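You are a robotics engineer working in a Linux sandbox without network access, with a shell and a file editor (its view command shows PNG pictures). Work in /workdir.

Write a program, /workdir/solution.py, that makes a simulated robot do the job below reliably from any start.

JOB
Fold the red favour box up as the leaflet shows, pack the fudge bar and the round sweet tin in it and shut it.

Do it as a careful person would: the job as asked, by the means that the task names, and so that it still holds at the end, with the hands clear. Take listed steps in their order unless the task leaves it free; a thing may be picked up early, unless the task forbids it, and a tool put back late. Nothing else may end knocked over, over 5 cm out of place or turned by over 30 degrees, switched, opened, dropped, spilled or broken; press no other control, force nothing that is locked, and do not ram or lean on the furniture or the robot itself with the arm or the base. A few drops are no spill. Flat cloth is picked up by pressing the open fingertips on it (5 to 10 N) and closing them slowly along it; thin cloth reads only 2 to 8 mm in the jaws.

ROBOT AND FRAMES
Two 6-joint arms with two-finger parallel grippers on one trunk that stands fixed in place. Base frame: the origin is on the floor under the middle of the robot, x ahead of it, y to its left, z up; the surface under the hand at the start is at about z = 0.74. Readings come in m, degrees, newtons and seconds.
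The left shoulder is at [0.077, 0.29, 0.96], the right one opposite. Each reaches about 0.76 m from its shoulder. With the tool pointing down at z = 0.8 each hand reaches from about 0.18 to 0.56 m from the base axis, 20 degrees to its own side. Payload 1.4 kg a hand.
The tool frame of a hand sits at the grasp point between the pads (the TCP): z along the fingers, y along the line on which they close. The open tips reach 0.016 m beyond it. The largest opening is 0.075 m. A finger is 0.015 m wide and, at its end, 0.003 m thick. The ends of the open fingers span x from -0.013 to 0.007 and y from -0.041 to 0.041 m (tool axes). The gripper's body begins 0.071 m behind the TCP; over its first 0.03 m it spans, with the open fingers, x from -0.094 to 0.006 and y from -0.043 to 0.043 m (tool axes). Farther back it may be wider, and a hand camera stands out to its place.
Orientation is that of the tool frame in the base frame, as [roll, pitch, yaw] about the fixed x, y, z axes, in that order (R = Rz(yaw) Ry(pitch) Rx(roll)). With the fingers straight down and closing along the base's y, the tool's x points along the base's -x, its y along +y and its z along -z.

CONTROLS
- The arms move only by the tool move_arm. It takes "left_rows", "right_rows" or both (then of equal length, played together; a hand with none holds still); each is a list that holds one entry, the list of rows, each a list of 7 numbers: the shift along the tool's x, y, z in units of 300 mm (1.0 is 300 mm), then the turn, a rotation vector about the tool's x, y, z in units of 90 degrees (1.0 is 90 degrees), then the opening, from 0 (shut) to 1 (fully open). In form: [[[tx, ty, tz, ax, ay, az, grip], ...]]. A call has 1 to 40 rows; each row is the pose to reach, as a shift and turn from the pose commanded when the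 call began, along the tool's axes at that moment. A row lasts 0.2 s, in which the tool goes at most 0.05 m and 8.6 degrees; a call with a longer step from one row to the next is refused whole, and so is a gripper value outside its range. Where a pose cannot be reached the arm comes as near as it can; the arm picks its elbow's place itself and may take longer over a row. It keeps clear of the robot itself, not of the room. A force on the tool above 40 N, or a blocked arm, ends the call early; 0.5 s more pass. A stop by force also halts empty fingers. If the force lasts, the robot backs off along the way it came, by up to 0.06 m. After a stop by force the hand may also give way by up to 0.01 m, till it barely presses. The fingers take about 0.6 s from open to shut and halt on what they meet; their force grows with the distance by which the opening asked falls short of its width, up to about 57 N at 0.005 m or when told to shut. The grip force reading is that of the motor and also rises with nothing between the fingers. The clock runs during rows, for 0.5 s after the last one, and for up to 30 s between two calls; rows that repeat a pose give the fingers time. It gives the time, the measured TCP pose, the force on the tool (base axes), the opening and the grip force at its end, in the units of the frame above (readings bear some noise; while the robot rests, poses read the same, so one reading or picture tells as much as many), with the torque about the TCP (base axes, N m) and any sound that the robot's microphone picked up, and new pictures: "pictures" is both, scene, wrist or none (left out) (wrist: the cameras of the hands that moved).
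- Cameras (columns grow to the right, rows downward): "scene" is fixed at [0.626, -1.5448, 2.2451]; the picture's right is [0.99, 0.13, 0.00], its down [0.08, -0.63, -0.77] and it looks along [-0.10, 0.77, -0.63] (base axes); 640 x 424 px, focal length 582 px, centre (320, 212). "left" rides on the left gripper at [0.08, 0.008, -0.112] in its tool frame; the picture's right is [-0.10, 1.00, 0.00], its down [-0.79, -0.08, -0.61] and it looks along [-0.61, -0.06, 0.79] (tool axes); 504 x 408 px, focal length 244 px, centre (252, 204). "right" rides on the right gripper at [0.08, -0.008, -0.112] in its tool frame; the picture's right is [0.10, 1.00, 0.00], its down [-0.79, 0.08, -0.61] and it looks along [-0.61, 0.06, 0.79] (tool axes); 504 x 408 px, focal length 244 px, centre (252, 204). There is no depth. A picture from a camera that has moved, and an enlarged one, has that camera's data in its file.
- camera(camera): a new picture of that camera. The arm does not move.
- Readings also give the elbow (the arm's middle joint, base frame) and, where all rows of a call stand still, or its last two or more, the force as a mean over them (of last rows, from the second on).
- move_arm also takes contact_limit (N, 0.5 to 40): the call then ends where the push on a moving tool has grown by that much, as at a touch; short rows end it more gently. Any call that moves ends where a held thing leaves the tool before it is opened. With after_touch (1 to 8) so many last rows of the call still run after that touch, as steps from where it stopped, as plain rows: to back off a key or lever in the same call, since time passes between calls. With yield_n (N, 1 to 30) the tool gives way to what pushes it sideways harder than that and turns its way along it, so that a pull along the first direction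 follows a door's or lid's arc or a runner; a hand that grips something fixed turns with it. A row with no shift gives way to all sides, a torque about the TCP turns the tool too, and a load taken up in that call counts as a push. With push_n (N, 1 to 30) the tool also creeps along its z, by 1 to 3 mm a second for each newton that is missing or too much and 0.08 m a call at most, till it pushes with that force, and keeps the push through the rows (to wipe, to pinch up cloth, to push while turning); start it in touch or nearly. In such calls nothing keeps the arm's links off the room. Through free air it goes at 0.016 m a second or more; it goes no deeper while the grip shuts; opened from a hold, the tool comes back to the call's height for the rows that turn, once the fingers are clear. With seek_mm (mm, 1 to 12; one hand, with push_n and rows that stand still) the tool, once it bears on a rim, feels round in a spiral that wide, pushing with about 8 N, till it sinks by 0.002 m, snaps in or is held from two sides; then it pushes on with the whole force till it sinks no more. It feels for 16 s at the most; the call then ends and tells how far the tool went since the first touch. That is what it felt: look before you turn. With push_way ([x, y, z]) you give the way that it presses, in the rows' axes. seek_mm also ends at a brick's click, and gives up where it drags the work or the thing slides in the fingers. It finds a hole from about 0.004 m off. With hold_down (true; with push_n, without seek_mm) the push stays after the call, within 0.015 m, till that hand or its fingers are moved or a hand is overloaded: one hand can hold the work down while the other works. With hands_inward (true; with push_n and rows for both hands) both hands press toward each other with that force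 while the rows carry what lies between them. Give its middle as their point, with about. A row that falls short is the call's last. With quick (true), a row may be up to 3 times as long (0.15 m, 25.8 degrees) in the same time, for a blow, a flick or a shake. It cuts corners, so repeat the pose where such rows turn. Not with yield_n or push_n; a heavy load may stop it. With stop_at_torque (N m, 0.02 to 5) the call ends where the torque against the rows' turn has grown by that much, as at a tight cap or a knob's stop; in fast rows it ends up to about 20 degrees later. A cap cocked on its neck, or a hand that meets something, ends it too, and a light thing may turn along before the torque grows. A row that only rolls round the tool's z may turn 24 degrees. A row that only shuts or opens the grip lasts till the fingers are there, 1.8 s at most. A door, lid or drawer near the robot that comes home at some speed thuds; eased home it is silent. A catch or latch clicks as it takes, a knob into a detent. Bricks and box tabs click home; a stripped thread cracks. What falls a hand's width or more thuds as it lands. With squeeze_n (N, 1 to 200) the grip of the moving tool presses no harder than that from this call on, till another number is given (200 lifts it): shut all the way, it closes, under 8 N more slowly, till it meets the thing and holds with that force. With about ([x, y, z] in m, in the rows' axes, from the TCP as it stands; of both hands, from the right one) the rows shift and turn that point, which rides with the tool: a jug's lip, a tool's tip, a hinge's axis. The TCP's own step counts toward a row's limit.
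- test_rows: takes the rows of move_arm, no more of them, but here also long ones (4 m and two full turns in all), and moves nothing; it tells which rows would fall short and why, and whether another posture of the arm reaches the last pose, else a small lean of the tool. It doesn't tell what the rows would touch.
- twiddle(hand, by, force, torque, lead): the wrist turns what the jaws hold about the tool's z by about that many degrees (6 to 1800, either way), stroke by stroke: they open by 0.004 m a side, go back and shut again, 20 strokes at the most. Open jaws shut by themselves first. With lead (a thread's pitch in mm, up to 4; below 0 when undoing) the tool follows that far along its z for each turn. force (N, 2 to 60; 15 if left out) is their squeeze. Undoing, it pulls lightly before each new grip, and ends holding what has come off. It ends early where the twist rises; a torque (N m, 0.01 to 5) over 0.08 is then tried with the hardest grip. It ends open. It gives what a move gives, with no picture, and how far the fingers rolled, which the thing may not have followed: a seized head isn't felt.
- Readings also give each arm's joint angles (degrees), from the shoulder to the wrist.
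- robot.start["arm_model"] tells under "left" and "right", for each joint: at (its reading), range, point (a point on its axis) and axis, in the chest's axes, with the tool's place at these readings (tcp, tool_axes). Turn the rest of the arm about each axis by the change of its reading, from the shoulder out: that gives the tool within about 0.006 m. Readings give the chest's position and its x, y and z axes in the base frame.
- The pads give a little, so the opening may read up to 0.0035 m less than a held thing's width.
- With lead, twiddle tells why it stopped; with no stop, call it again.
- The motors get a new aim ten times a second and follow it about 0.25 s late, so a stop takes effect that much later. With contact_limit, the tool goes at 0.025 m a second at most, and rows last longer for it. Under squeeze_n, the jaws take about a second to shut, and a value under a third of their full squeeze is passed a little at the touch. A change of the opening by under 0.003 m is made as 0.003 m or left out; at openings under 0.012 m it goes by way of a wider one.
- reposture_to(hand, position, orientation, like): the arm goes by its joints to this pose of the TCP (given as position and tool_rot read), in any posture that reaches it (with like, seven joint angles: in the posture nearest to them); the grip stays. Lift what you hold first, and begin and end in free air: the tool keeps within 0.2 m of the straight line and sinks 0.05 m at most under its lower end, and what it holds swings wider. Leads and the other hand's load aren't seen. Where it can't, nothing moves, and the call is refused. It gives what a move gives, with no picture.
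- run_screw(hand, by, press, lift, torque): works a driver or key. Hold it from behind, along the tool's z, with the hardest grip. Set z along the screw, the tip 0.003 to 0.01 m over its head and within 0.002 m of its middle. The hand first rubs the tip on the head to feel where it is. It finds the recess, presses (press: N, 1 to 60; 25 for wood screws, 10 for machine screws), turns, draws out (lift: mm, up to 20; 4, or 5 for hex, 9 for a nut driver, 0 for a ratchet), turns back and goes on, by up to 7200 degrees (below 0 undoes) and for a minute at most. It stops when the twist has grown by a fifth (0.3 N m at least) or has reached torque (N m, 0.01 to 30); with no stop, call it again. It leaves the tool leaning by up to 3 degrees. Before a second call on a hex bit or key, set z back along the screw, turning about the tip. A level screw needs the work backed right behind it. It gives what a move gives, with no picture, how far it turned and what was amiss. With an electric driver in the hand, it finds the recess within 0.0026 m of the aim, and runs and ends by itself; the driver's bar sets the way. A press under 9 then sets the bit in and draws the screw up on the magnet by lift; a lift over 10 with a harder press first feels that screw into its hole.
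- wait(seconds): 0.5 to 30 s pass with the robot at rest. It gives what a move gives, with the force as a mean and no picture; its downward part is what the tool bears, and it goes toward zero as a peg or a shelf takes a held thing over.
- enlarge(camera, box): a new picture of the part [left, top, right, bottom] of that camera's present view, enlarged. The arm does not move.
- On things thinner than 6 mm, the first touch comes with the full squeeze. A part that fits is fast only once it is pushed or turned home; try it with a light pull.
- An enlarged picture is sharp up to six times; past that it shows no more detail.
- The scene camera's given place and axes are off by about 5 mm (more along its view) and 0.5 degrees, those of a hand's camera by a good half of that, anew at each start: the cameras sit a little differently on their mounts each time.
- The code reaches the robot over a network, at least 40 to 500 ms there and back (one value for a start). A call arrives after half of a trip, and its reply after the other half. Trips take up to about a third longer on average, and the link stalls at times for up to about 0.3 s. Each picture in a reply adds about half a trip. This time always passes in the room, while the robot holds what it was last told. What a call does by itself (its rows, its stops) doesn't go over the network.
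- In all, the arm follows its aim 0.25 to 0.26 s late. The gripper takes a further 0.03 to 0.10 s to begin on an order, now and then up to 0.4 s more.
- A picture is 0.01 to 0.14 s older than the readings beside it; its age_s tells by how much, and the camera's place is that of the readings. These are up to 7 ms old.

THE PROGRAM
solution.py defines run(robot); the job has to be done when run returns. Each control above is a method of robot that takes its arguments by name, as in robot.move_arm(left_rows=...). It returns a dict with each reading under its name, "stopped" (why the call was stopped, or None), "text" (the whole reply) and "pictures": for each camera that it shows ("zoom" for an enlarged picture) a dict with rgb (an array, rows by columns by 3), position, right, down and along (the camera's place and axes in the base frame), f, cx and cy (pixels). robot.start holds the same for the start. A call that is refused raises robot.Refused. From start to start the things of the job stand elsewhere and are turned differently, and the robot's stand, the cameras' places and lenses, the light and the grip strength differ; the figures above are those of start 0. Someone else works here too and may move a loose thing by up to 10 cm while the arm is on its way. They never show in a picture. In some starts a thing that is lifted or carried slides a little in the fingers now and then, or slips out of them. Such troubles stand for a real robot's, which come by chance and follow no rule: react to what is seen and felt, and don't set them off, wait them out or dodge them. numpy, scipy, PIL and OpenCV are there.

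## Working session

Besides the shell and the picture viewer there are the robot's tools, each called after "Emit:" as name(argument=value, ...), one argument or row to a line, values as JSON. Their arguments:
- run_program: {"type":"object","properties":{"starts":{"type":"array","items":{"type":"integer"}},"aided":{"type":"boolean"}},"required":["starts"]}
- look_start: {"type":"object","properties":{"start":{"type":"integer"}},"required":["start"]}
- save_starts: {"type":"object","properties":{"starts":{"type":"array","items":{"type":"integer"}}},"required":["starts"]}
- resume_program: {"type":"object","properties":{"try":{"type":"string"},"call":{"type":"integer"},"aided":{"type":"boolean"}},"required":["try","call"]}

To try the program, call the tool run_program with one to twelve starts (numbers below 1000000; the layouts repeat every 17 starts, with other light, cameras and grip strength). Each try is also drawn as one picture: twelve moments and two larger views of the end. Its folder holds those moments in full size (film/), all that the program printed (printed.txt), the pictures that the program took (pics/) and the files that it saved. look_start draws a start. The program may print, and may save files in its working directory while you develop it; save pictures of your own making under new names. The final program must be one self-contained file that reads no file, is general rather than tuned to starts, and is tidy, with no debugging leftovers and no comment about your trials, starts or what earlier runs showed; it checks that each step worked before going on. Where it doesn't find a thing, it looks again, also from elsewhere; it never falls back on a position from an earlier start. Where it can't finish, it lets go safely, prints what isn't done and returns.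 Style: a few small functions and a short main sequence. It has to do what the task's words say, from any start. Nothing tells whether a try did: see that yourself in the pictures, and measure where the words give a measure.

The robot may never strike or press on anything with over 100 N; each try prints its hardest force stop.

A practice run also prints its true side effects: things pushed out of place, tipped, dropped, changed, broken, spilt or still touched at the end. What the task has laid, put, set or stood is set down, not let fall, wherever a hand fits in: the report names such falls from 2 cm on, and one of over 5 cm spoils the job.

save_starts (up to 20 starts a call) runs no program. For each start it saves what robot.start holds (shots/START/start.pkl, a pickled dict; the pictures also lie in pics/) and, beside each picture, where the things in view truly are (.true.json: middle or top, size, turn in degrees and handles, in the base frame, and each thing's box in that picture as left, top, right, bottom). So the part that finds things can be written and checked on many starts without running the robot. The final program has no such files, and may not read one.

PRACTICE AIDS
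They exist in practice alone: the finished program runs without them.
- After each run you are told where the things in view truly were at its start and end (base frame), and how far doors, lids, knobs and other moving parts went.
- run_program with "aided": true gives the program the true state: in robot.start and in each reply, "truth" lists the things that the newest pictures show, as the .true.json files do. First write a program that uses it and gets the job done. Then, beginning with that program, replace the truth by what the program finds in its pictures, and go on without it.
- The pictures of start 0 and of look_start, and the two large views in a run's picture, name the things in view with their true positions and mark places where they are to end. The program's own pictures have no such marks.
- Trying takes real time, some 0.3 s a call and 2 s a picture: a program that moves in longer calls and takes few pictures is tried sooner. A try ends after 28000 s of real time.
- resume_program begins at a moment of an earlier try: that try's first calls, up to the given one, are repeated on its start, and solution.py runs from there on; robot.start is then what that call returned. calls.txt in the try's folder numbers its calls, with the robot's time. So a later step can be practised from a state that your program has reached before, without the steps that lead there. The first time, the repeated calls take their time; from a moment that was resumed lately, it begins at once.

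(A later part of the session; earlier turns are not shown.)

```bash
cd /workdir/dev
for s in 1 12 14 9; do echo == $s; awk '/MARK ears/{p=1} p{print} /Trying/{if(p)exit}' ../runs/063_start$s/log.txt | tail -9 | cut -c1-150; done
```

```text
== 1
. 245 end_front r 54 -62 30 e -1 4 -2 F 1 -1 10 w2.3/55 [364 200 -86] fw:89 
! 249 look prop_walls 0.70**  d 0 0 0 rwt:7/1
. 251 rop_walls l -108 -5 58 e -1 -2 -2 F 1 3 22 w74.5/0  bw:92 l:-1 rbe:88 lbe:91 
. 252 let_go r 77 -69 77 e 0 0 -2 F -3 2 0 w40.2/0  
+ 255 look prop_walls 0.74  d -1 1 0 fw:91/89 bw:91/92 row:43/42
! 259 look roll_flap 0.71**  d -1 2 0 rwt:10/1
. 260 roll_flap r 103 3 40 e -2 3 12 F 2 -3 15 w16.4/46 [363 200 -86] rfe:90 row:90 rwt:91 riw:71 
. 261 roll_flap r 103 1 89 e -2 1 1 F 0 1 -1 w50.3/0  rfe:87 row:50 rwt:50 riw:35 
Trying again: the tabs of the right inner wall have not clicked home.
== 12
. 238 end_front r 55 -59 29 e 0 6 -2 F 0 -1 8 w2.2/51 [366 203 -88] fw:88 
+ 242 look prop_walls 0.91  d -1 1 -1
. 244 rop_walls l -111 -5 57 e -2 -3 -3 F -1 6 21 w74.5/0 [365 203 -87] bw:92 l:-1 rbe:88 lbe:87 
. 245 let_go r 79 -67 78 e 0 0 -1 F -1 1 -1 w40.1/0  
+ 248 look prop_walls 0.76  d 0 2 -1 fw:90/89 bw:91/92 row:42/41
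! 252 look roll_flap 0.79  d 0 2 -1 row:36/41
. 253 roll_flap r 103 5 38 e -2 5 10 F 4 -5 12 w14.6/48  rfe:90 row:90 rwt:80 riw:86 
. 254 roll_flap r 103 2 89 e -2 2 1 F -1 1 0 w49.7/0  rfe:88 row:61 rwt:50 riw:50 
Trying again: the tabs of the right inner wall have not clicked home.
== 14
. 290 end_front r 53 -62 30 e 0 4 -2 F 2 1 8 w2.3/50 [367 177 -91] fw:89 
+ 294 look prop_walls 0.76  d 1 0 0
. 296 rop_walls l -112 -5 57 e -2 -2 -3 F -1 6 20 w74.9/0 [366 177 -91] bw:92 l:-1 rbe:88 lbe:84 
. 297 let_go r 75 -67 79 e -1 1 0 F -3 2 -1 w40.3/0  
+ 300 look prop_walls 0.84  d 0 2 0 fw:92/90 bw:92/92 row:39/42
+ 304 look roll_flap 0.86  d 0 2 0
. 305 roll_flap r 102 1 37 e -3 1 9 F 6 -4 12 w17.1/50  rfe:90 row:90 rwt:93 riw:68 
. 306 roll_flap r 102 1 88 e -3 1 0 F -2 1 -2 w50.2/0  row:52 rwt:52 riw:34 
Trying again: the tabs of the right inner wall have not clicked home.
== 9
. 244 roke_down r 107 -3 25 e 2 -3 -3 F 4 -2 1 w13.7/1 [374 194 -88 z9 t4] rwt:65 riw:111 lfe:79 low:4 
. 245 roke_down r 110 -4 24 e 5 -4 -4 F -1 1 0 w9.2/19 [373 193 -89 z8 t4] riw:113 lfe:76 lbe:78 
. 246 roke_down r 112 -14 7 e 7 -14 -16 F 0 -2 13 w8.9/18 [369 193 -90] lfe:72 low:1 
. 247 roke_down r 109 -4 26 e 4 -4 -2 F 2 -1 0 w14.1/1 [374 193 -88 z10 t5] bw:90 lfe:78 lbe:82 low:5 
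. 248 roke_down r 113 -7 23 e 8 -7 -5 F -1 1 0 w8.9/25 [374 190 -88 z9 t4] lfe:73 lbe:78 
. 249 roke_down r 114 -16 5 e 9 -16 -18 F 3 -2 11 w8.9/24 [370 191 -90] lfe:69 low:1 
. 250 roke_down r 111 -5 25 e 6 -5 -3 F 1 0 1 w14.1/1 [375 191 -88 z10 t5] fw:86 lfe:76 lbe:85 low:5 
. 251 roll_flap r 106 0 86 e 1 0 -2 F 0 0 -2 w50.0/0 [375 189 -87 z8 t4] rfe:87 row:74 rwt:38 riw:68 
Trying again: the tabs of the right inner wall have not clicked home.
```

```bash
cd /workdir/dev; for s in 9 10 3; do echo == $s; awk '/MARK ears/{p=1} p{print} /Trying/{if(p)exit}' ../runs/063_start$s/log.txt | grep -A6 -B3 'look roll_flap'| cut -c1-150; done; for r in 058_start12 060_start8; do echo == $r; grep -A5 -B3 'look roll_flap' ../runs/$r/log.txt | cut -c1-150|head -19; done
```

```text
== 9
. 228 rop_walls l -111 -5 56 e -2 -2 -4 F 2 2 18 w74.7/0 [372 200 -89] bw:92 l:-1 rbe:88 lbe:84 
. 229 let_go r 77 -68 80 e -1 0 -1 F -3 2 0 w40.3/0  
+ 232 look prop_walls 0.85  d 0 3 0 fw:89/89 bw:91/92 row:39/40
+ 236 look roll_flap 0.86  d 0 1 0
. 237 roll_flap r 105 4 35 e 0 4 7 F -1 -1 9 w8.9/29  rfe:90 row:90 rwt:68 riw:112 lfe:84 
. 238 roke_down r 105 4 35 e 0 4 7 F 0 -1 8 w8.9/29 [372 201 -89] 
. 239 roke_down r 110 -1 23 e 5 -1 0 F 3 -5 33 w8.9/29  
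. 240 roke_down r 103 1 30 e -2 1 2 F 1 -1 3 w14.1/1 [372 200 -89] rwt:65 riw:108 
!NOTE 241 stopped in row 2 (right hand): the held thing left the tool
. 242 roke_down r 104 1 29 e -1 1 1 F 1 -2 4 w9.2/5  riw:114 
== 10
. 280 rop_walls l -111 -5 56 e -3 -2 -4 F -1 5 19 w74.6/0 [366 159 -91] bw:92 l:-1 lbe:84 llw:-2 
. 281 let_go r 77 -71 82 e -1 -1 1 F -2 2 0 w40.1/0 [366 159 -92] 
+ 284 look prop_walls 0.85  d 1 3 0 fw:89/89 bw:92/92 row:40/42
+ 288 look roll_flap 0.83  d 0 2 0
. 289 roll_flap r 103 2 37 e -2 2 9 F 3 -3 15 w16.0/51  rfe:90 rbe:90 row:90 rwt:87 riw:78 
. 290 roll_flap r 104 1 87 e -1 1 -1 F 0 1 0 w49.9/0  row:62 rwt:56 riw:44 lfe:84 
Trying again: the tabs of the right inner wall have not clicked home.
== 3
. 258 rop_walls l -113 -6 56 e -4 -3 -4 F 4 -2 20 w74.9/0 [354 3 -88] bw:92 l:-1 rbe:88 lbe:77 
. 259 let_go r 76 -68 83 e -1 2 1 F 0 0 -2 w40.3/0 [354 3 -88 z2 t1] fw:91 
! 262 look prop_walls 0.75  d 0 1 0 fw:91/91 bw:90/90 rfe:93/88 row:38/42
! 266 look roll_flap 0.79  d 0 1 0 row:35/42 rwt:8/1 riw:7/1
. 267 roll_flap r 103 1 36 e -2 1 8 F 5 -6 25 w14.2/56 [354 3 -88] rfe:90 rbe:90 row:90 rwt:78 riw:90 lbe:75 
. 268 roll_flap r 103 3 90 e -2 3 2 F 0 1 -2 w50.2/0 [354 3 -88 z2 t1] bw:90 rbe:87 row:49 rwt:41 riw:46 
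Trying again: the tabs of the right inner wall have not clicked home.
== 058_start12
. 225 let_go r 76 -67 79 e -2 1 -1 F -3 2 -1 w40.1  
+ 228 look prop_walls 99/144 17/21 99/110  d 0 3 0 fw:89/89 bw:91/92 row:40/40
? plan roll_flap r 7:c18
+ 232 look roll_flap 159/203 18/22 95/141  d -1 1 0
. 233 roll_flap r 105 7 23 e 0 7 11 F 1 -1 16 w8.5 [359 189 -89] rfe:90 rbe:90 row:90 rwt:73 riw:107 
. 234 roll_flap r 103 2 71 e -2 2 -1 F -1 -1 -1 w39.4  
. 236 seat_tabs r 104 -12 39 e 0 -2 -3 F 0 -1 1 w8.6  
!NOTE 237 heard: click, click
. 237 seat_tabs r 107 -15 24 e 2 -5 -13 F 1 0 11 w9.5  rwt:83 riw:98 
--
+ 275 look raise_flap 147/183 62/87 49/84  d -1 0 0 low:41/42 lwt:6/4 liw:1/1
. 276 end_front r 59 -66 29 e 2 3 -2 F 2 0 12 w2.2  
? plan roll_flap l 7:c18
+ 280 look roll_flap 145/182 66/79 46/84  d 0 0 0
!NOTE 281 heard: click, click
. 281 roll_flap l -106 4 17 e -1 4 5 F -1 -4 19 w8.6  lfe:90 lbe:90 low:90 lwt:80 liw:100 
. 282 roll_flap l -105 4 74 e 0 4 2 F 1 0 -2 w39.6  
. 284 seat_tabs l -105 -11 41 e 0 -1 -1 F 0 0 1 w9.4  
. 285 seat_tabs l -105 -16 33 e 0 -6 -4 F -1 -2 26 w9.0  
== 060_start8
. 265 rop_walls l -110 -5 57 e -2 -2 -3 F -1 6 21 w74.8/0  bw:92 l:-1 lbe:87 
. 266 let_go r 81 -64 70 e 1 2 -5 F -2 0 0 w40.0/0 [353 203 -92] 
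+ 269 look prop_walls 0.89  d 0 2 0 fw:91/90 bw:91/92 row:39/42
+ 273 look roll_flap 0.87  d 0 2 0
. 274 roll_flap r 107 4 33 e 2 4 5 F 1 -3 16 w8.4/53 [354 204 -92] rfe:90 rbe:90 row:90 rwt:69 riw:111 
. 275 roke_down r 107 4 32 e 2 4 4 F 3 -3 12 w9.2/10  rwt:74 riw:106 
!NOTE 276 heard: click, click
. 276 roke_down r 109 1 11 e 4 1 -12 F -1 1 14 w9.5/12  rwt:82 riw:98 
. 277 roll_flap r 104 2 84 e -1 2 -4 F -1 0 -1 w49.3/0  
```

```bash
cd /workdir/dev; grep -m3 ' r .*w2\.[0-9]/' ../runs/063_start9/log.txt | cut -c1-80; for s in 1 3 9 10 12 14; do echo == $s; awk '{print} /MARK ears/{exit}' ../runs/063_start$s/log.txt | grep -v '^[.+] ' | grep -v '^? plan\|MARK sur'| cut -c1-130; done
```

```text
. 147 hold r 54 -72 31 e -1 1 0 F 0 1 1 w2.2/54 [367 201 -87] 
. 148 end_front r 55 -61 30 e 1 5 -2 F 2 -1 9 w2.2/54 [372 203 -87] fw:90 bw:65 
. 157 end_front r 57 -72 30 e 0 3 -1 F -3 2 9 w2.2/54 [371 203 -87] fw:83 
== 1
MARK front 119 t=161 [352 239 -82] fw:77
MARK back 161 t=243 [336 206 -77] fw:74 bw:62 rfe:-3
! 222 look sweep 0.74  d 0 1 0 fw:83/83 rfe:91/86
MARK ears 222 t=373 [363 200 -85] fw:83 bw:47 rfe:86 rbe:86 lfe:86 lbe:85
== 3
!LIMIT left [ 83.2  25.4  -6.2 -17.3  43.1  67.2]
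!LIMIT left [81.4 36.2 14.1 -4.8 44.6 69. ]
MARK front 119 t=146 [341 33 -83] fw:74
! plan hold l 0:h337 1:h24
MARK back 167 t=233 [343 7 -83] fw:77 bw:66
! plan sweep l 1:c22h331
MARK ears 223 t=333 [355 12 -81] fw:82 bw:48 rfe:86 rbe:86 lfe:87 lbe:81
== 9
!LIMIT left [103.9  46.1  39.6  -4.9  55.7  42.3]
MARK front 103 t=152 [371 199 -88] fw:76
! 131 look fold_back_wall 0.90  d -1 1 0 fw:71/78
! 138 look fold_back_wall 0.86***  d -2 1 0 fw:73/78 bw:65/67
MARK back 138 t=227 [366 200 -87] fw:78 bw:67
! 156 look sweep 0.90  d 0 1 0 bw:55/55 lbe:80/85
! 165 look sweep 0.94  d 0 1 0 fw:81/82 lfe:95/86
! 193 look sweep 0.84  d 0 0 0 fw:82/83 rfe:96/84
MARK ears 193 t=343 [378 200 -88] fw:83 bw:53 rfe:84 rbe:86 lfe:86 lbe:81
== 10
!LIMIT left [95.7 46.1 41.7 -4.3 50.9 53.6]
! 111 look overfold_front 0.88  d -5 1 -1
MARK front 112 t=163 [342 164 -85] fw:77
! plan pin r 1:c634
! plan fold_back_wall l 0:c761 2:c28
Trying again: the box has moved.
! plan pin r 1:c664
! plan fold_back_wall l 0:h205 2:j22c20 3:c22
MARK back 179 t=296 [345 159 -91] fw:78 bw:64
! 234 look sweep 0.70**  d 2 0 0 fw:81/82 rfe:37/86
Trying again: the right front ear is not folded far enough.
MARK ears 242 t=426 [360 158 -92] fw:79 bw:47 rfe:86 rbe:87 lfe:86 lbe:82
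== 12
!LIMIT left [104.6  46.4  40.1  -5.1  56.6  44.8]
MARK front 119 t=151 [368 200 -86] fw:75
MARK back 154 t=219 [359 200 -86] fw:78 bw:66
MARK ears 209 t=325 [374 201 -86] fw:83 bw:52 rfe:86 rbe:86 lfe:85 lbe:81
== 14
!LIMIT left [101.   40.5  29.9 -12.8  51.2  46.2]
!LIMIT left [100.9  46.4  38.8  -5.5  52.2  48.1]
MARK front 90 t=145 [361 171 -86] fw:75
MARK back 125 t=225 [359 171 -86] fw:76 bw:68 rfe:-3
! 139 look sweep 0.70**  d 1 0 0 lbe:1/10
Trying again: the box has moved.
!LIMIT right [94.2 22.  -6.2 11.7 28.7 10.7]
Trying again: the right back ear is not folded far enough.
MARK ears 261 t=501 [375 181 -90] fw:83 bw:54 rfe:86 rbe:86 lfe:85 lbe:81
```

```bash
cd /workdir/dev; sed -n '/^[.+!] 139 /,/^[.+!] 232 /p' ../runs/063_start14/log.txt | grep -v 'end_front\|look hold\|let_go\| hold \|ear_hands' | cut -c1-130; echo; sed -n '/MARK front/,/MARK back/p' ../runs/063_start1/log.txt | tail -9 | cut -c1-130
```

```text
! 139 look sweep 0.70**  d 1 0 0 lbe:1/10
. 140 sweep l -116 33 52 e 0 1 1 F -1 1 -2 w0.0/39 [365 173 -86] bw:54 lbe:86 
+ 143 look sweep 0.74  d 1 0 0 bw:54/54 lbe:87/86
+ 148 look sweep 0.70**  d 1 1 0
. 149 sweep l -117 -18 32 e -1 2 0 F 1 -2 1 w0.0/39 [366 171 -87] lfe:86 lbe:81 
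+ 152 look sweep 0.75  d 1 0 0 fw:82/83 lfe:85/85
+ 167 look sweep 0.74  d 1 1 0
Trying again: the box has moved.
+ 175 look attempt 0.77  d 1 1 0 fw:79/79 bw:58/58 lfe:83/85 lbe:80/81
. 186 carry r 41 -85 31 e 0 3 0 F 1 1 1 w2.3/50 [367 182 -89] bw:59 
+ 190 look carry 0.69**  d 1 0 0
+ 205 look sweep 0.70**  d 2 0 0
!LIMIT right [94.2 22.  -6.2 11.7 28.7 10.7]
. 207 sweep r 117 39 52 e 1 -3 -4 F -1 1 -2 w0.0/39 [377 180 -89] rbe:-2 
+ 210 look sweep 0.71**  d 1 0 0 bw:59/59 rbe:-2/-2
Trying again: the right back ear is not folded far enough.
+ 218 look attempt 0.71**  d 0 0 1 fw:79/79 bw:60/60 rbe:-2/-2 lfe:84/85 lbe:79/81
. 229 carry r 56 -81 31 e -1 4 1 F -1 2 -1 w2.3/50 [369 180 -90] 
+ 233 look carry 0.74  d 1 -1 0
+ 248 look sweep 0.67**  d 0 1 0
. 249 sweep r 117 40 54 e 0 -2 -3 F -1 1 -2 w0.0/35 [378 178 -91] bw:54 rbe:87 
+ 252 look sweep 0.80  d 1 0 0 bw:54/54 rbe:84/86
+ 257 look sweep 0.75  d 0 1 0
. 258 sweep r 117 -20 30 e 0 0 -2 F -1 3 -2 w0.0/35 [375 181 -90] rfe:87 
+ 261 look sweep 0.79  d 2 0 1 fw:82/83 rfe:91/86
MARK ears 261 t=501 [375 181 -90] fw:83 bw:54 rfe:86 rbe:86 lfe:85 lbe:81
. 263 carry l -53 -83 31 e 0 6 1 F 0 2 -1 w2.3/50 [362 176 -91] bw:56 
+ 267 look carry 0.71**  d 1 0 0
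+ 272 look raise_flap 0.76  d 1 0 0
. 273 lip_under l -69 -67 61 e -7 5 -1 F 0 0 0 w2.3/50 [367 185 -90 z28 t12] fw:66 low:4 
. 274 lip_under r 193 -1 13 e 1 -1 -1 F 1 -2 2 w0.0/35 [362 181 -91 z29 t12] 
. 275 lip_under l -55 -75 30 e 1 -3 0 F -1 -3 10 w2.3/50 [358 174 -91 z2 t1] fw:77 row:16 rwt:8 riw:8 low:1 
. 276 aise_flap r 187 0 57 e 1 0 -1 F 0 0 2 w0.0/35 [361 177 -90] row:42 rwt:1 riw:1 
+ 279 look raise_flap 0.75  d 1 0 0 row:43/42 rwt:2/1 riw:-0/1
+ 294 look prop_walls 0.76  d 1 0 0
. 296 rop_walls l -112 -5 57 e -2 -2 -3 F -1 6 20 w74.9/0 [366 177 -91] bw:92 l:-1 rbe:88 lbe:84 
+ 300 look prop_walls 0.84  d 0 2 0 fw:92/90 bw:92/92 row:39/42
+ 304 look roll_flap 0.86  d 0 2 0
. 305 roll_flap r 102 1 37 e -3 1 9 F 6 -4 12 w17.1/50  rfe:90 row:90 rwt:93 riw:68 
. 306 roll_flap r 102 1 88 e -3 1 0 F -2 1 -2 w50.2/0  row:52 rwt:52 riw:34 
Trying again: the tabs of the right inner wall have not clicked home.
! 313 look attempt 0.79  d 1 0 1 fw:79/79 bw:67/68 rfe:85/86 rbe:87/86 row:45/48 rwt:19/50 riw:69/34 lfe:82/84 lbe:80/81
! 327 look prop_walls 0.79  d 2 0 1 rwt:14/50 riw:70/34
. 329 rop_walls l -112 -6 57 e -2 -3 -3 F -1 4 21 w74.7/0 [369 180 -90] bw:92 rbe:88 
! 333 look prop_walls 0.86  d 0 2 0 fw:92/90 bw:92/92 row:47/48 rwt:17/50 riw:71/34
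! 337 look roll_flap 0.94  d 0 3 0 rwt:20/50 riw:72/34
. 338 roll_flap r 107 -1 30 e 2 -1 2 F -1 1 4 w8.6/40  rfe:90 row:90 rwt:68 riw:112 lfe:83 
. 339 roke_down r 107 -1 30 e 2 -1 2 F -2 1 3 w8.6/40  
. 340 roke_down r 111 -6 18 e 6 -6 -5 F 3 -2 29 w8.6/40  
. 341 roke_down r 105 -3 25 e 0 -3 -3 F 0 -1 0 w14.3/1  riw:106 
. 342 roke_down r 107 -3 25 e 2 -3 -3 F 4 -2 2 w8.7/22  riw:111 
. 343 roke_down r 110 -6 18 e 5 -6 -5 F 5 -4 27 w8.7/22  
. 344 roke_down r 106 -3 27 e 1 -3 -1 F 0 -1 1 w14.1/1 [369 180 -90 z2 t1] riw:107 
. 345 roke_down r 108 -3 26 e 3 -3 -2 F 1 -1 2 w8.7/24  riw:112 
. 346 roke_down r 111 -7 16 e 6 -7 -7 F 4 -3 27 w8.7/23 [369 180 -90] lfe:81 
. 347 roke_down r 106 -5 26 e 1 -5 -2 F 0 -2 2 w13.9/0 [370 180 -90 z2 t1] riw:108 
. 348 roke_down r 108 -4 25 e 3 -4 -3 F 0 0 2 w8.7/24  riw:112 
. 349 roke_down r 110 -9 16 e 5 -9 -7 F 4 -3 26 w8.7/24 [370 180 -90] 
. 350 roke_down r 107 -4 26 e 2 -4 -2 F -1 -1 1 w13.9/0 [370 180 -90 z2 t1] riw:108 
. 351 roll_flap r 106 2 89 e 1 2 1 F 0 -1 -2 w50.0/0  row:50 rwt:37 riw:64 lbe:79 
Trying again: the tabs of the right inner wall have not clicked home.
+ 358 look attempt 0.73  d 1 0 0 fw:79/79 bw:67/68 rfe:85/86 rbe:86/86 row:45/50 rwt:37/37 riw:68/64 lfe:79/80 lbe:78/80
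+ 372 look prop_walls 0.76  d 1 0 0
. 374 rop_walls l -113 -6 57 e -3 -3 -3 F 2 3 20 w74.9/0 [376 183 -90] bw:92 rbe:88 
! 378 look prop_walls 0.87  d 0 3 0 fw:93/90 bw:91/92 row:44/49 riw:71/64
! 382 look roll_flap 0.91  d -1 4 0 riw:70/64
. 383 roll_flap r 107 -2 27 e 2 -2 -1 F -2 0 3 w2.1/50  rfe:91 row:16 rwt:61 riw:98 
. 384 roll_flap r 102 -1 86 e -3 -1 -2 F -1 0 0 w49.8/0  rfe:86 rwt:36 riw:64 
Trying again: the tabs of the right inner wall have not clicked home.
! 391 look attempt 0.80  d 1 0 1 fw:79/79 bw:67/68 rfe:10/86 rbe:85/86 row:16/16 rwt:35/36 riw:67/64 lfe:77/79 lbe:77/78
. 402 carry l -55 -82 31 e 0 1 0 F 0 2 -1 w2.3/50 [363 182 -90] bw:63 
! 406 look carry 0.76  d 1 0 0 rfe:8/86
! plan sweep r 2:c18h135 3:c17h116 4:c22h28
! 411 look sweep 0.79  d 1 0 0 rfe:8/86 riw:71/64
. 413 sweep r 114 -19 33 e -3 1 0 F 0 -1 -2 w0.0/39 [370 187 -90] rfe:92 row:22 rwt:29 riw:55 
! 416 look sweep 0.62**  d 1 2 1 fw:79/81 rfe:7/91 rbe:80/86 rwt:21/29 riw:65/55
! <run_path>.Failed: the right front ear is not folded far enough
. 416  l -53 -72 30 e -4 4 -1 F -3 0 10 w2.3/51  
. 416  r 120 -29 32 e -3 1 0 F 0 -1 -2 w0.0/39  

. 148 pin r 97 -31 -3 e 1 -6 -5 F 7 -4 21 w0.0/42  
. 149 let_go l -80 -76 79 e 1 3 1 F 1 0 -2 w40.2/0 [356 199 -87] fw:77 
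? plan fold_back_wall l 2:c23
+ 153 look fold_back_wall 0.75  d 1 0 1 fw:76/77
. 155 back_wall l -79 -119 132 e 3 -4 0 F 0 3 0 w74.9/0 [336 206 -77] fw:74 bw:127 l:7 rfe:-3 
. 157 back_wall l -117 152 182 e 0 0 -4 F 1 0 1 w74.9/0  bw:62 l:1 
. 158 back_wall r 93 -30 4 e -4 1 7 F 1 -1 3 w0.0/43  
+ 161 look fold_back_wall 0.68**  d -1 1 0 bw:62/62
MARK back 161 t=243 [336 206 -77] fw:74 bw:62 rfe:-3
```

```bash
cd /workdir/dev; for s in 2 5; do echo == $s; grep -v '^[.+] ' ../runs/063_start$s/log.txt | grep -v 'MARK sur'| cut -c1-140 | head -24; done
```

```text
== 2
Trying again: the left hand has not got the front wall.
MARK front 138 t=211 [352 222 -83] fw:76
? plan pin r 0:j43 1:j28c22
? plan fold_back_wall l 2:c25 12:c19
! 180 look fold_back_wall 0.66**  d 2 1 0 bw:70/59 l:5/20
MARK back 180 t=290 [353 208 -86] fw:77 bw:59 l:20
! 194 look sweep 0.79*  d 1 0 0 lbe:2/8
! 198 look sweep 0.69**  d 1 1 0 bw:54/45 l:5/19 lbe:82/86
? plan sweep l 1:c16
! 203 look sweep 0.68**  d 1 1 0 bw:52/45
! 207 look sweep 0.67**  d 1 0 0 fw:82/83 bw:54/45 lfe:86/86 lbe:77/83
! 212 look hold 0.65**  d 1 1 0 fw:77/78 bw:55/45 l:5/19 lbe:76/83
! 216 look hold 0.71**  d 0 1 0 bw:52/45 l:6/19
! 222 look sweep 0.67**  d 2 -1 0 lbe:74/83
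! 227 look sweep 0.72**  d 2 -1 0 bw:51/45 rbe:91/88 lbe:77/83
! 232 look sweep 0.71**  d 1 0 0 bw:52/45
! 236 look sweep 0.73**  d 2 0 0 fw:83/84 bw:54/45 rfe:85/86 lbe:76/83
MARK ears 236 t=418 [367 209 -87] fw:84 bw:45 l:18 rfe:86 rbe:88 lfe:86 lbe:83
! 241 look raise_flap 0.78  d 1 1 0 bw:52/45
! 253 look hold 0.75  d 1 2 0 fw:77/77 bw:53/46 l:7/18
! 257 look hold 0.73*  d 0 2 0 bw:53/46 l:6/18
! 263 look prop_walls 0.66**  d 1 0 0 bw:56/47 l:4/18 riw:8/1
! 269 look prop_walls 0.75  d 1 1 0 fw:91/90 bw:99/92 l:3/13 row:39/42 riw:7/1
! 273 look roll_flap 0.76  d 1 2 0 l:3/13 riw:8/1
== 5
Trying again: the front wall is not folded far enough.
Trying again: the front wall is not folded far enough.
! plan ratchet_front l 0:h117
? plan ratchet_front l 0:h23
!NOTE 302 left hand  (row 6: the arm would meet the robot's body; short by 0.011 m and 1.0 degrees)
!NEAR trunk -4 L6(-8 -29 -86)@171 161 876; self 120 L6(85 -4 -120)@193 260 887; any -14 L6(-8 -29 -86)@171 161 876;
!LIMIT left [101.   50.6  36.1  -4.4  56.6  40.7]
MARK front 315 t=428 [343 184 -96] fw:76
!NOTE 330 stopped in row 8 (left hand):  at 40 N 
Trying again: the left hand was stopped on its way.
! 338 look attempt 0.17** LOST d 3 0 0 fw:68/71 bw:28/25
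? plan pin r 0:j43 1:j28c24
? plan fold_back_wall l 2:c16 3:c18
Trying again: the box has moved.
! plan pin r 1:c690
? plan fold_back_wall l 0:h23 2:c15 3:c17 8:j21 12:c22
Trying again: the back wall is not folded far enough.
! plan pin r 1:c686
!NOTE 406 stopped in row 4 (right hand):  at 42 N 
! <run_path>.Failed: the right hand was stopped on its way
```

```bash
cd /workdir/dev; cat > pl.py <<'E'
from kin import *
from ld import grid
def px(p): return np.int32(((np.array([.95,.75])-p[...,:2])/.004)[...,::-1])
ims=[]
for s in map(int,sys.argv[1].split(',')):
    r=rig_at(s);room=r.room;G=np.stack(np.meshgrid(.95-.004*np.arange(230),.75-.004*np.arange(300),[TABLE+.005],indexing='ij'),-1)[:,:,0]
    im=np.uint8(np.stack([200*(room.to_tall[cell_of(G)]<0),70*(room.to_edge[cell_of(G)]>0),255*(room.gap_to('board',G)<0)],-1)).copy();im[(G[...,0]<.165)&(abs(G[...,1])<.49)]+=50
    for z,ang,col in((None,{},(150,150,150)),(SIDE_ZONE,{'front wall':82},(255,255,0))):
        r.expect(ang)
        if z: r.expect_box(on_table(*free_place(r,*z)))
        for n,T in r.panels().items(): cv2.polylines(im,[px(apply(T,PANELS[n].outline))],1,col)
    cv2.putText(im,str(s),(270,20),0,.6,(255,255,255));ims.append(im)
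grid(ims,3)
E
./py pl.py 2,5,10,1,8,12
```

```text
(no output)
```

View /workdir/pics/z.png

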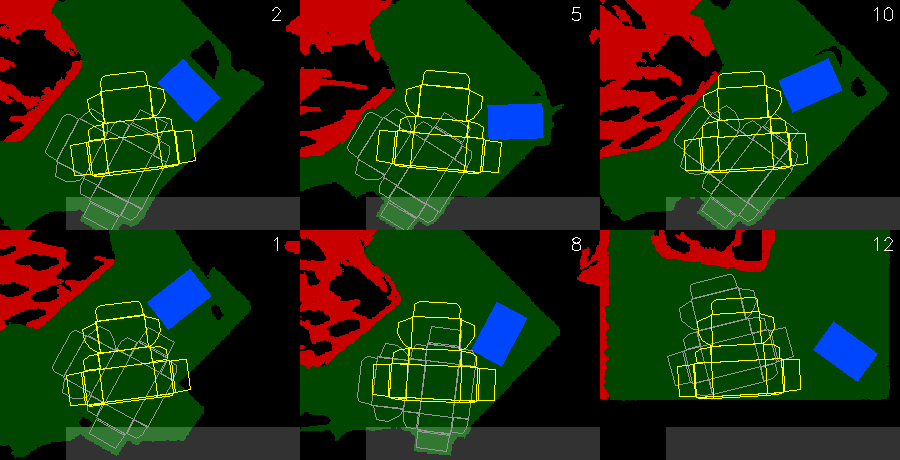

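```bash
cd /workdir/dev; awk '/MARK sur/{p=1} p{print} /Trying/{exit}' ../runs/063_start5/log.txt | cut -c1-110 | awk 'NR<30 || /look/'| head -42; echo; grep -B4 'not got the front' ../runs/063_start2/log.txt | cut -c1-120; grep -B4 -A2 'NOTE 330' ../runs/063_start5/log.txt | cut -c1-130
```

```text
MARK sur 45 t=66 [261 248 -32]
+ 50 look drag 0.92  d 0 1 0
. 51 drag l -65 233 61 e -1 2 -1 F 1 0 -2 w0.0/43 [364 180 -57] 
+ 54 look drag 0.94**  d 0 -2 0
+ 58 look drag 0.95  d 0 -1 -1
. 59 drag l 147 -6 63 e 2 2 1 F 1 0 -2 w0.0/42 [292 219 -70] 
+ 62 look drag 0.96  d 0 -1 0
+ 66 look drag 0.95  d 0 -1 0
. 67 drag l -64 234 60 e 1 2 -1 F 0 0 -2 w0.0/42 [354 198 -80] 
+ 70 look drag 0.97  d 0 -1 0
+ 74 look drag 0.98  d 0 -1 0
. 75 drag l 146 -5 61 e 2 2 0 F -1 1 -2 w0.0/42 [328 229 -85] 
+ 78 look drag 0.97  d 0 -2 -1
+ 82 look drag 0.96  d 0 0 -1
. 83 drag l -153 11 61 e -1 3 0 F 0 -1 -1 w0.0/43 [343 237 -89] 
+ 86 look drag 0.94  d 1 0 0
+ 90 look ratchet_front 0.95  d 1 -1 0
. 91 het_front l 59 -74 6 e -1 -6 -1 F 0 -1 1 w75.0/0  
. 93 het_front l 55 -72 -1 e -5 -4 -2 F 0 3 12 w75.0/0  
. 94 het_front l 55 -74 -1 e -5 -6 -2 F 0 -2 10 w67.0/4 [342 236 -89] 
. 95 het_front l 58 -56 -7 e -2 4 -8 F -1 -3 8 w48.7/0 [347 236 -88] 
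. 96 het_front l 58 -73 50 e -2 -5 -1 F 0 2 -1 w74.8/0 [349 235 -88] 
+ 99 look ratchet_front 0.96*  d 0 0 0 fw:-0/0
+ 103 look ratchet_front 0.95  d 0 0 0
. 104 het_front l 56 -72 6 e -4 -4 -2 F 1 1 1 w74.8/0  
. 106 het_front l 55 -71 -1 e -5 -3 -2 F 0 0 8 w74.8/0  
. 107 het_front l 56 -74 0 e -4 -6 -2 F 2 1 7 w65.7/4  
. 108 het_front l 57 -56 -6 e -3 4 -7 F -2 -4 7 w48.3/0 [350 235 -88] 
. 109 het_front l 58 -72 52 e -2 -4 0 F 0 1 -1 w75.0/0  
+ 112 look ratchet_front 0.95*  d 0 0 0 fw:0/0
+ 116 look ratchet_front 0.95  d 0 -1 0
+ 125 look ratchet_front 0.96*  d 1 -1 0 fw:-0/0
+ 129 look ratchet_front 0.95  d 1 -1 0
+ 138 look ratchet_front 0.96*  d 0 0 0 fw:1/1
+ 142 look ratchet_front 0.95  d 0 0 0
+ 151 look ratchet_front 0.96*  d 0 0 0 fw:-0/0

. 98 het_front l 60 -70 51 e 0 -2 0 F 0 0 -2 w74.5/0 [361 244 -30] fw:34 
+ 101 look ratchet_front 0.82  d 1 0 0 fw:34/34
. 103 oop_front l 64 -86 14 e -4 2 1 F -2 1 2 w74.5/0  
. 104 oop_front l 68 -74 37 e 1 0 1 F -1 0 2 w5.3/7 [363 248 -29] fw:67 
Trying again: the left hand has not got the front wall.
. 325 end_front l -56 -71 30 e -1 -1 0 F -2 -2 14 w2.1/57  fw:82 
. 327 pin r 100 86 -2 e 8 -4 -3 F 0 0 25 w0.0/44  
. 328 ift_floor l -57 -31 107 e -2 2 0 F -1 3 -1 w2.1/57 [358 183 -97 z39 t35] fw:71 bw:34 
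. 329 ift_floor r 98 89 58 e -3 2 0 F 0 0 -1 w0.0/44 [357 183 -97 z40 t34] 
!NOTE 330 stopped in row 8 (left hand):  at 40 N 
. 330 ift_floor l -56 -79 31 e 0 0 0 F 1 -2 1 w2.1/57 [332 184 -96] fw:84 bw:26 
Trying again: the left hand was stopped on its way.
```

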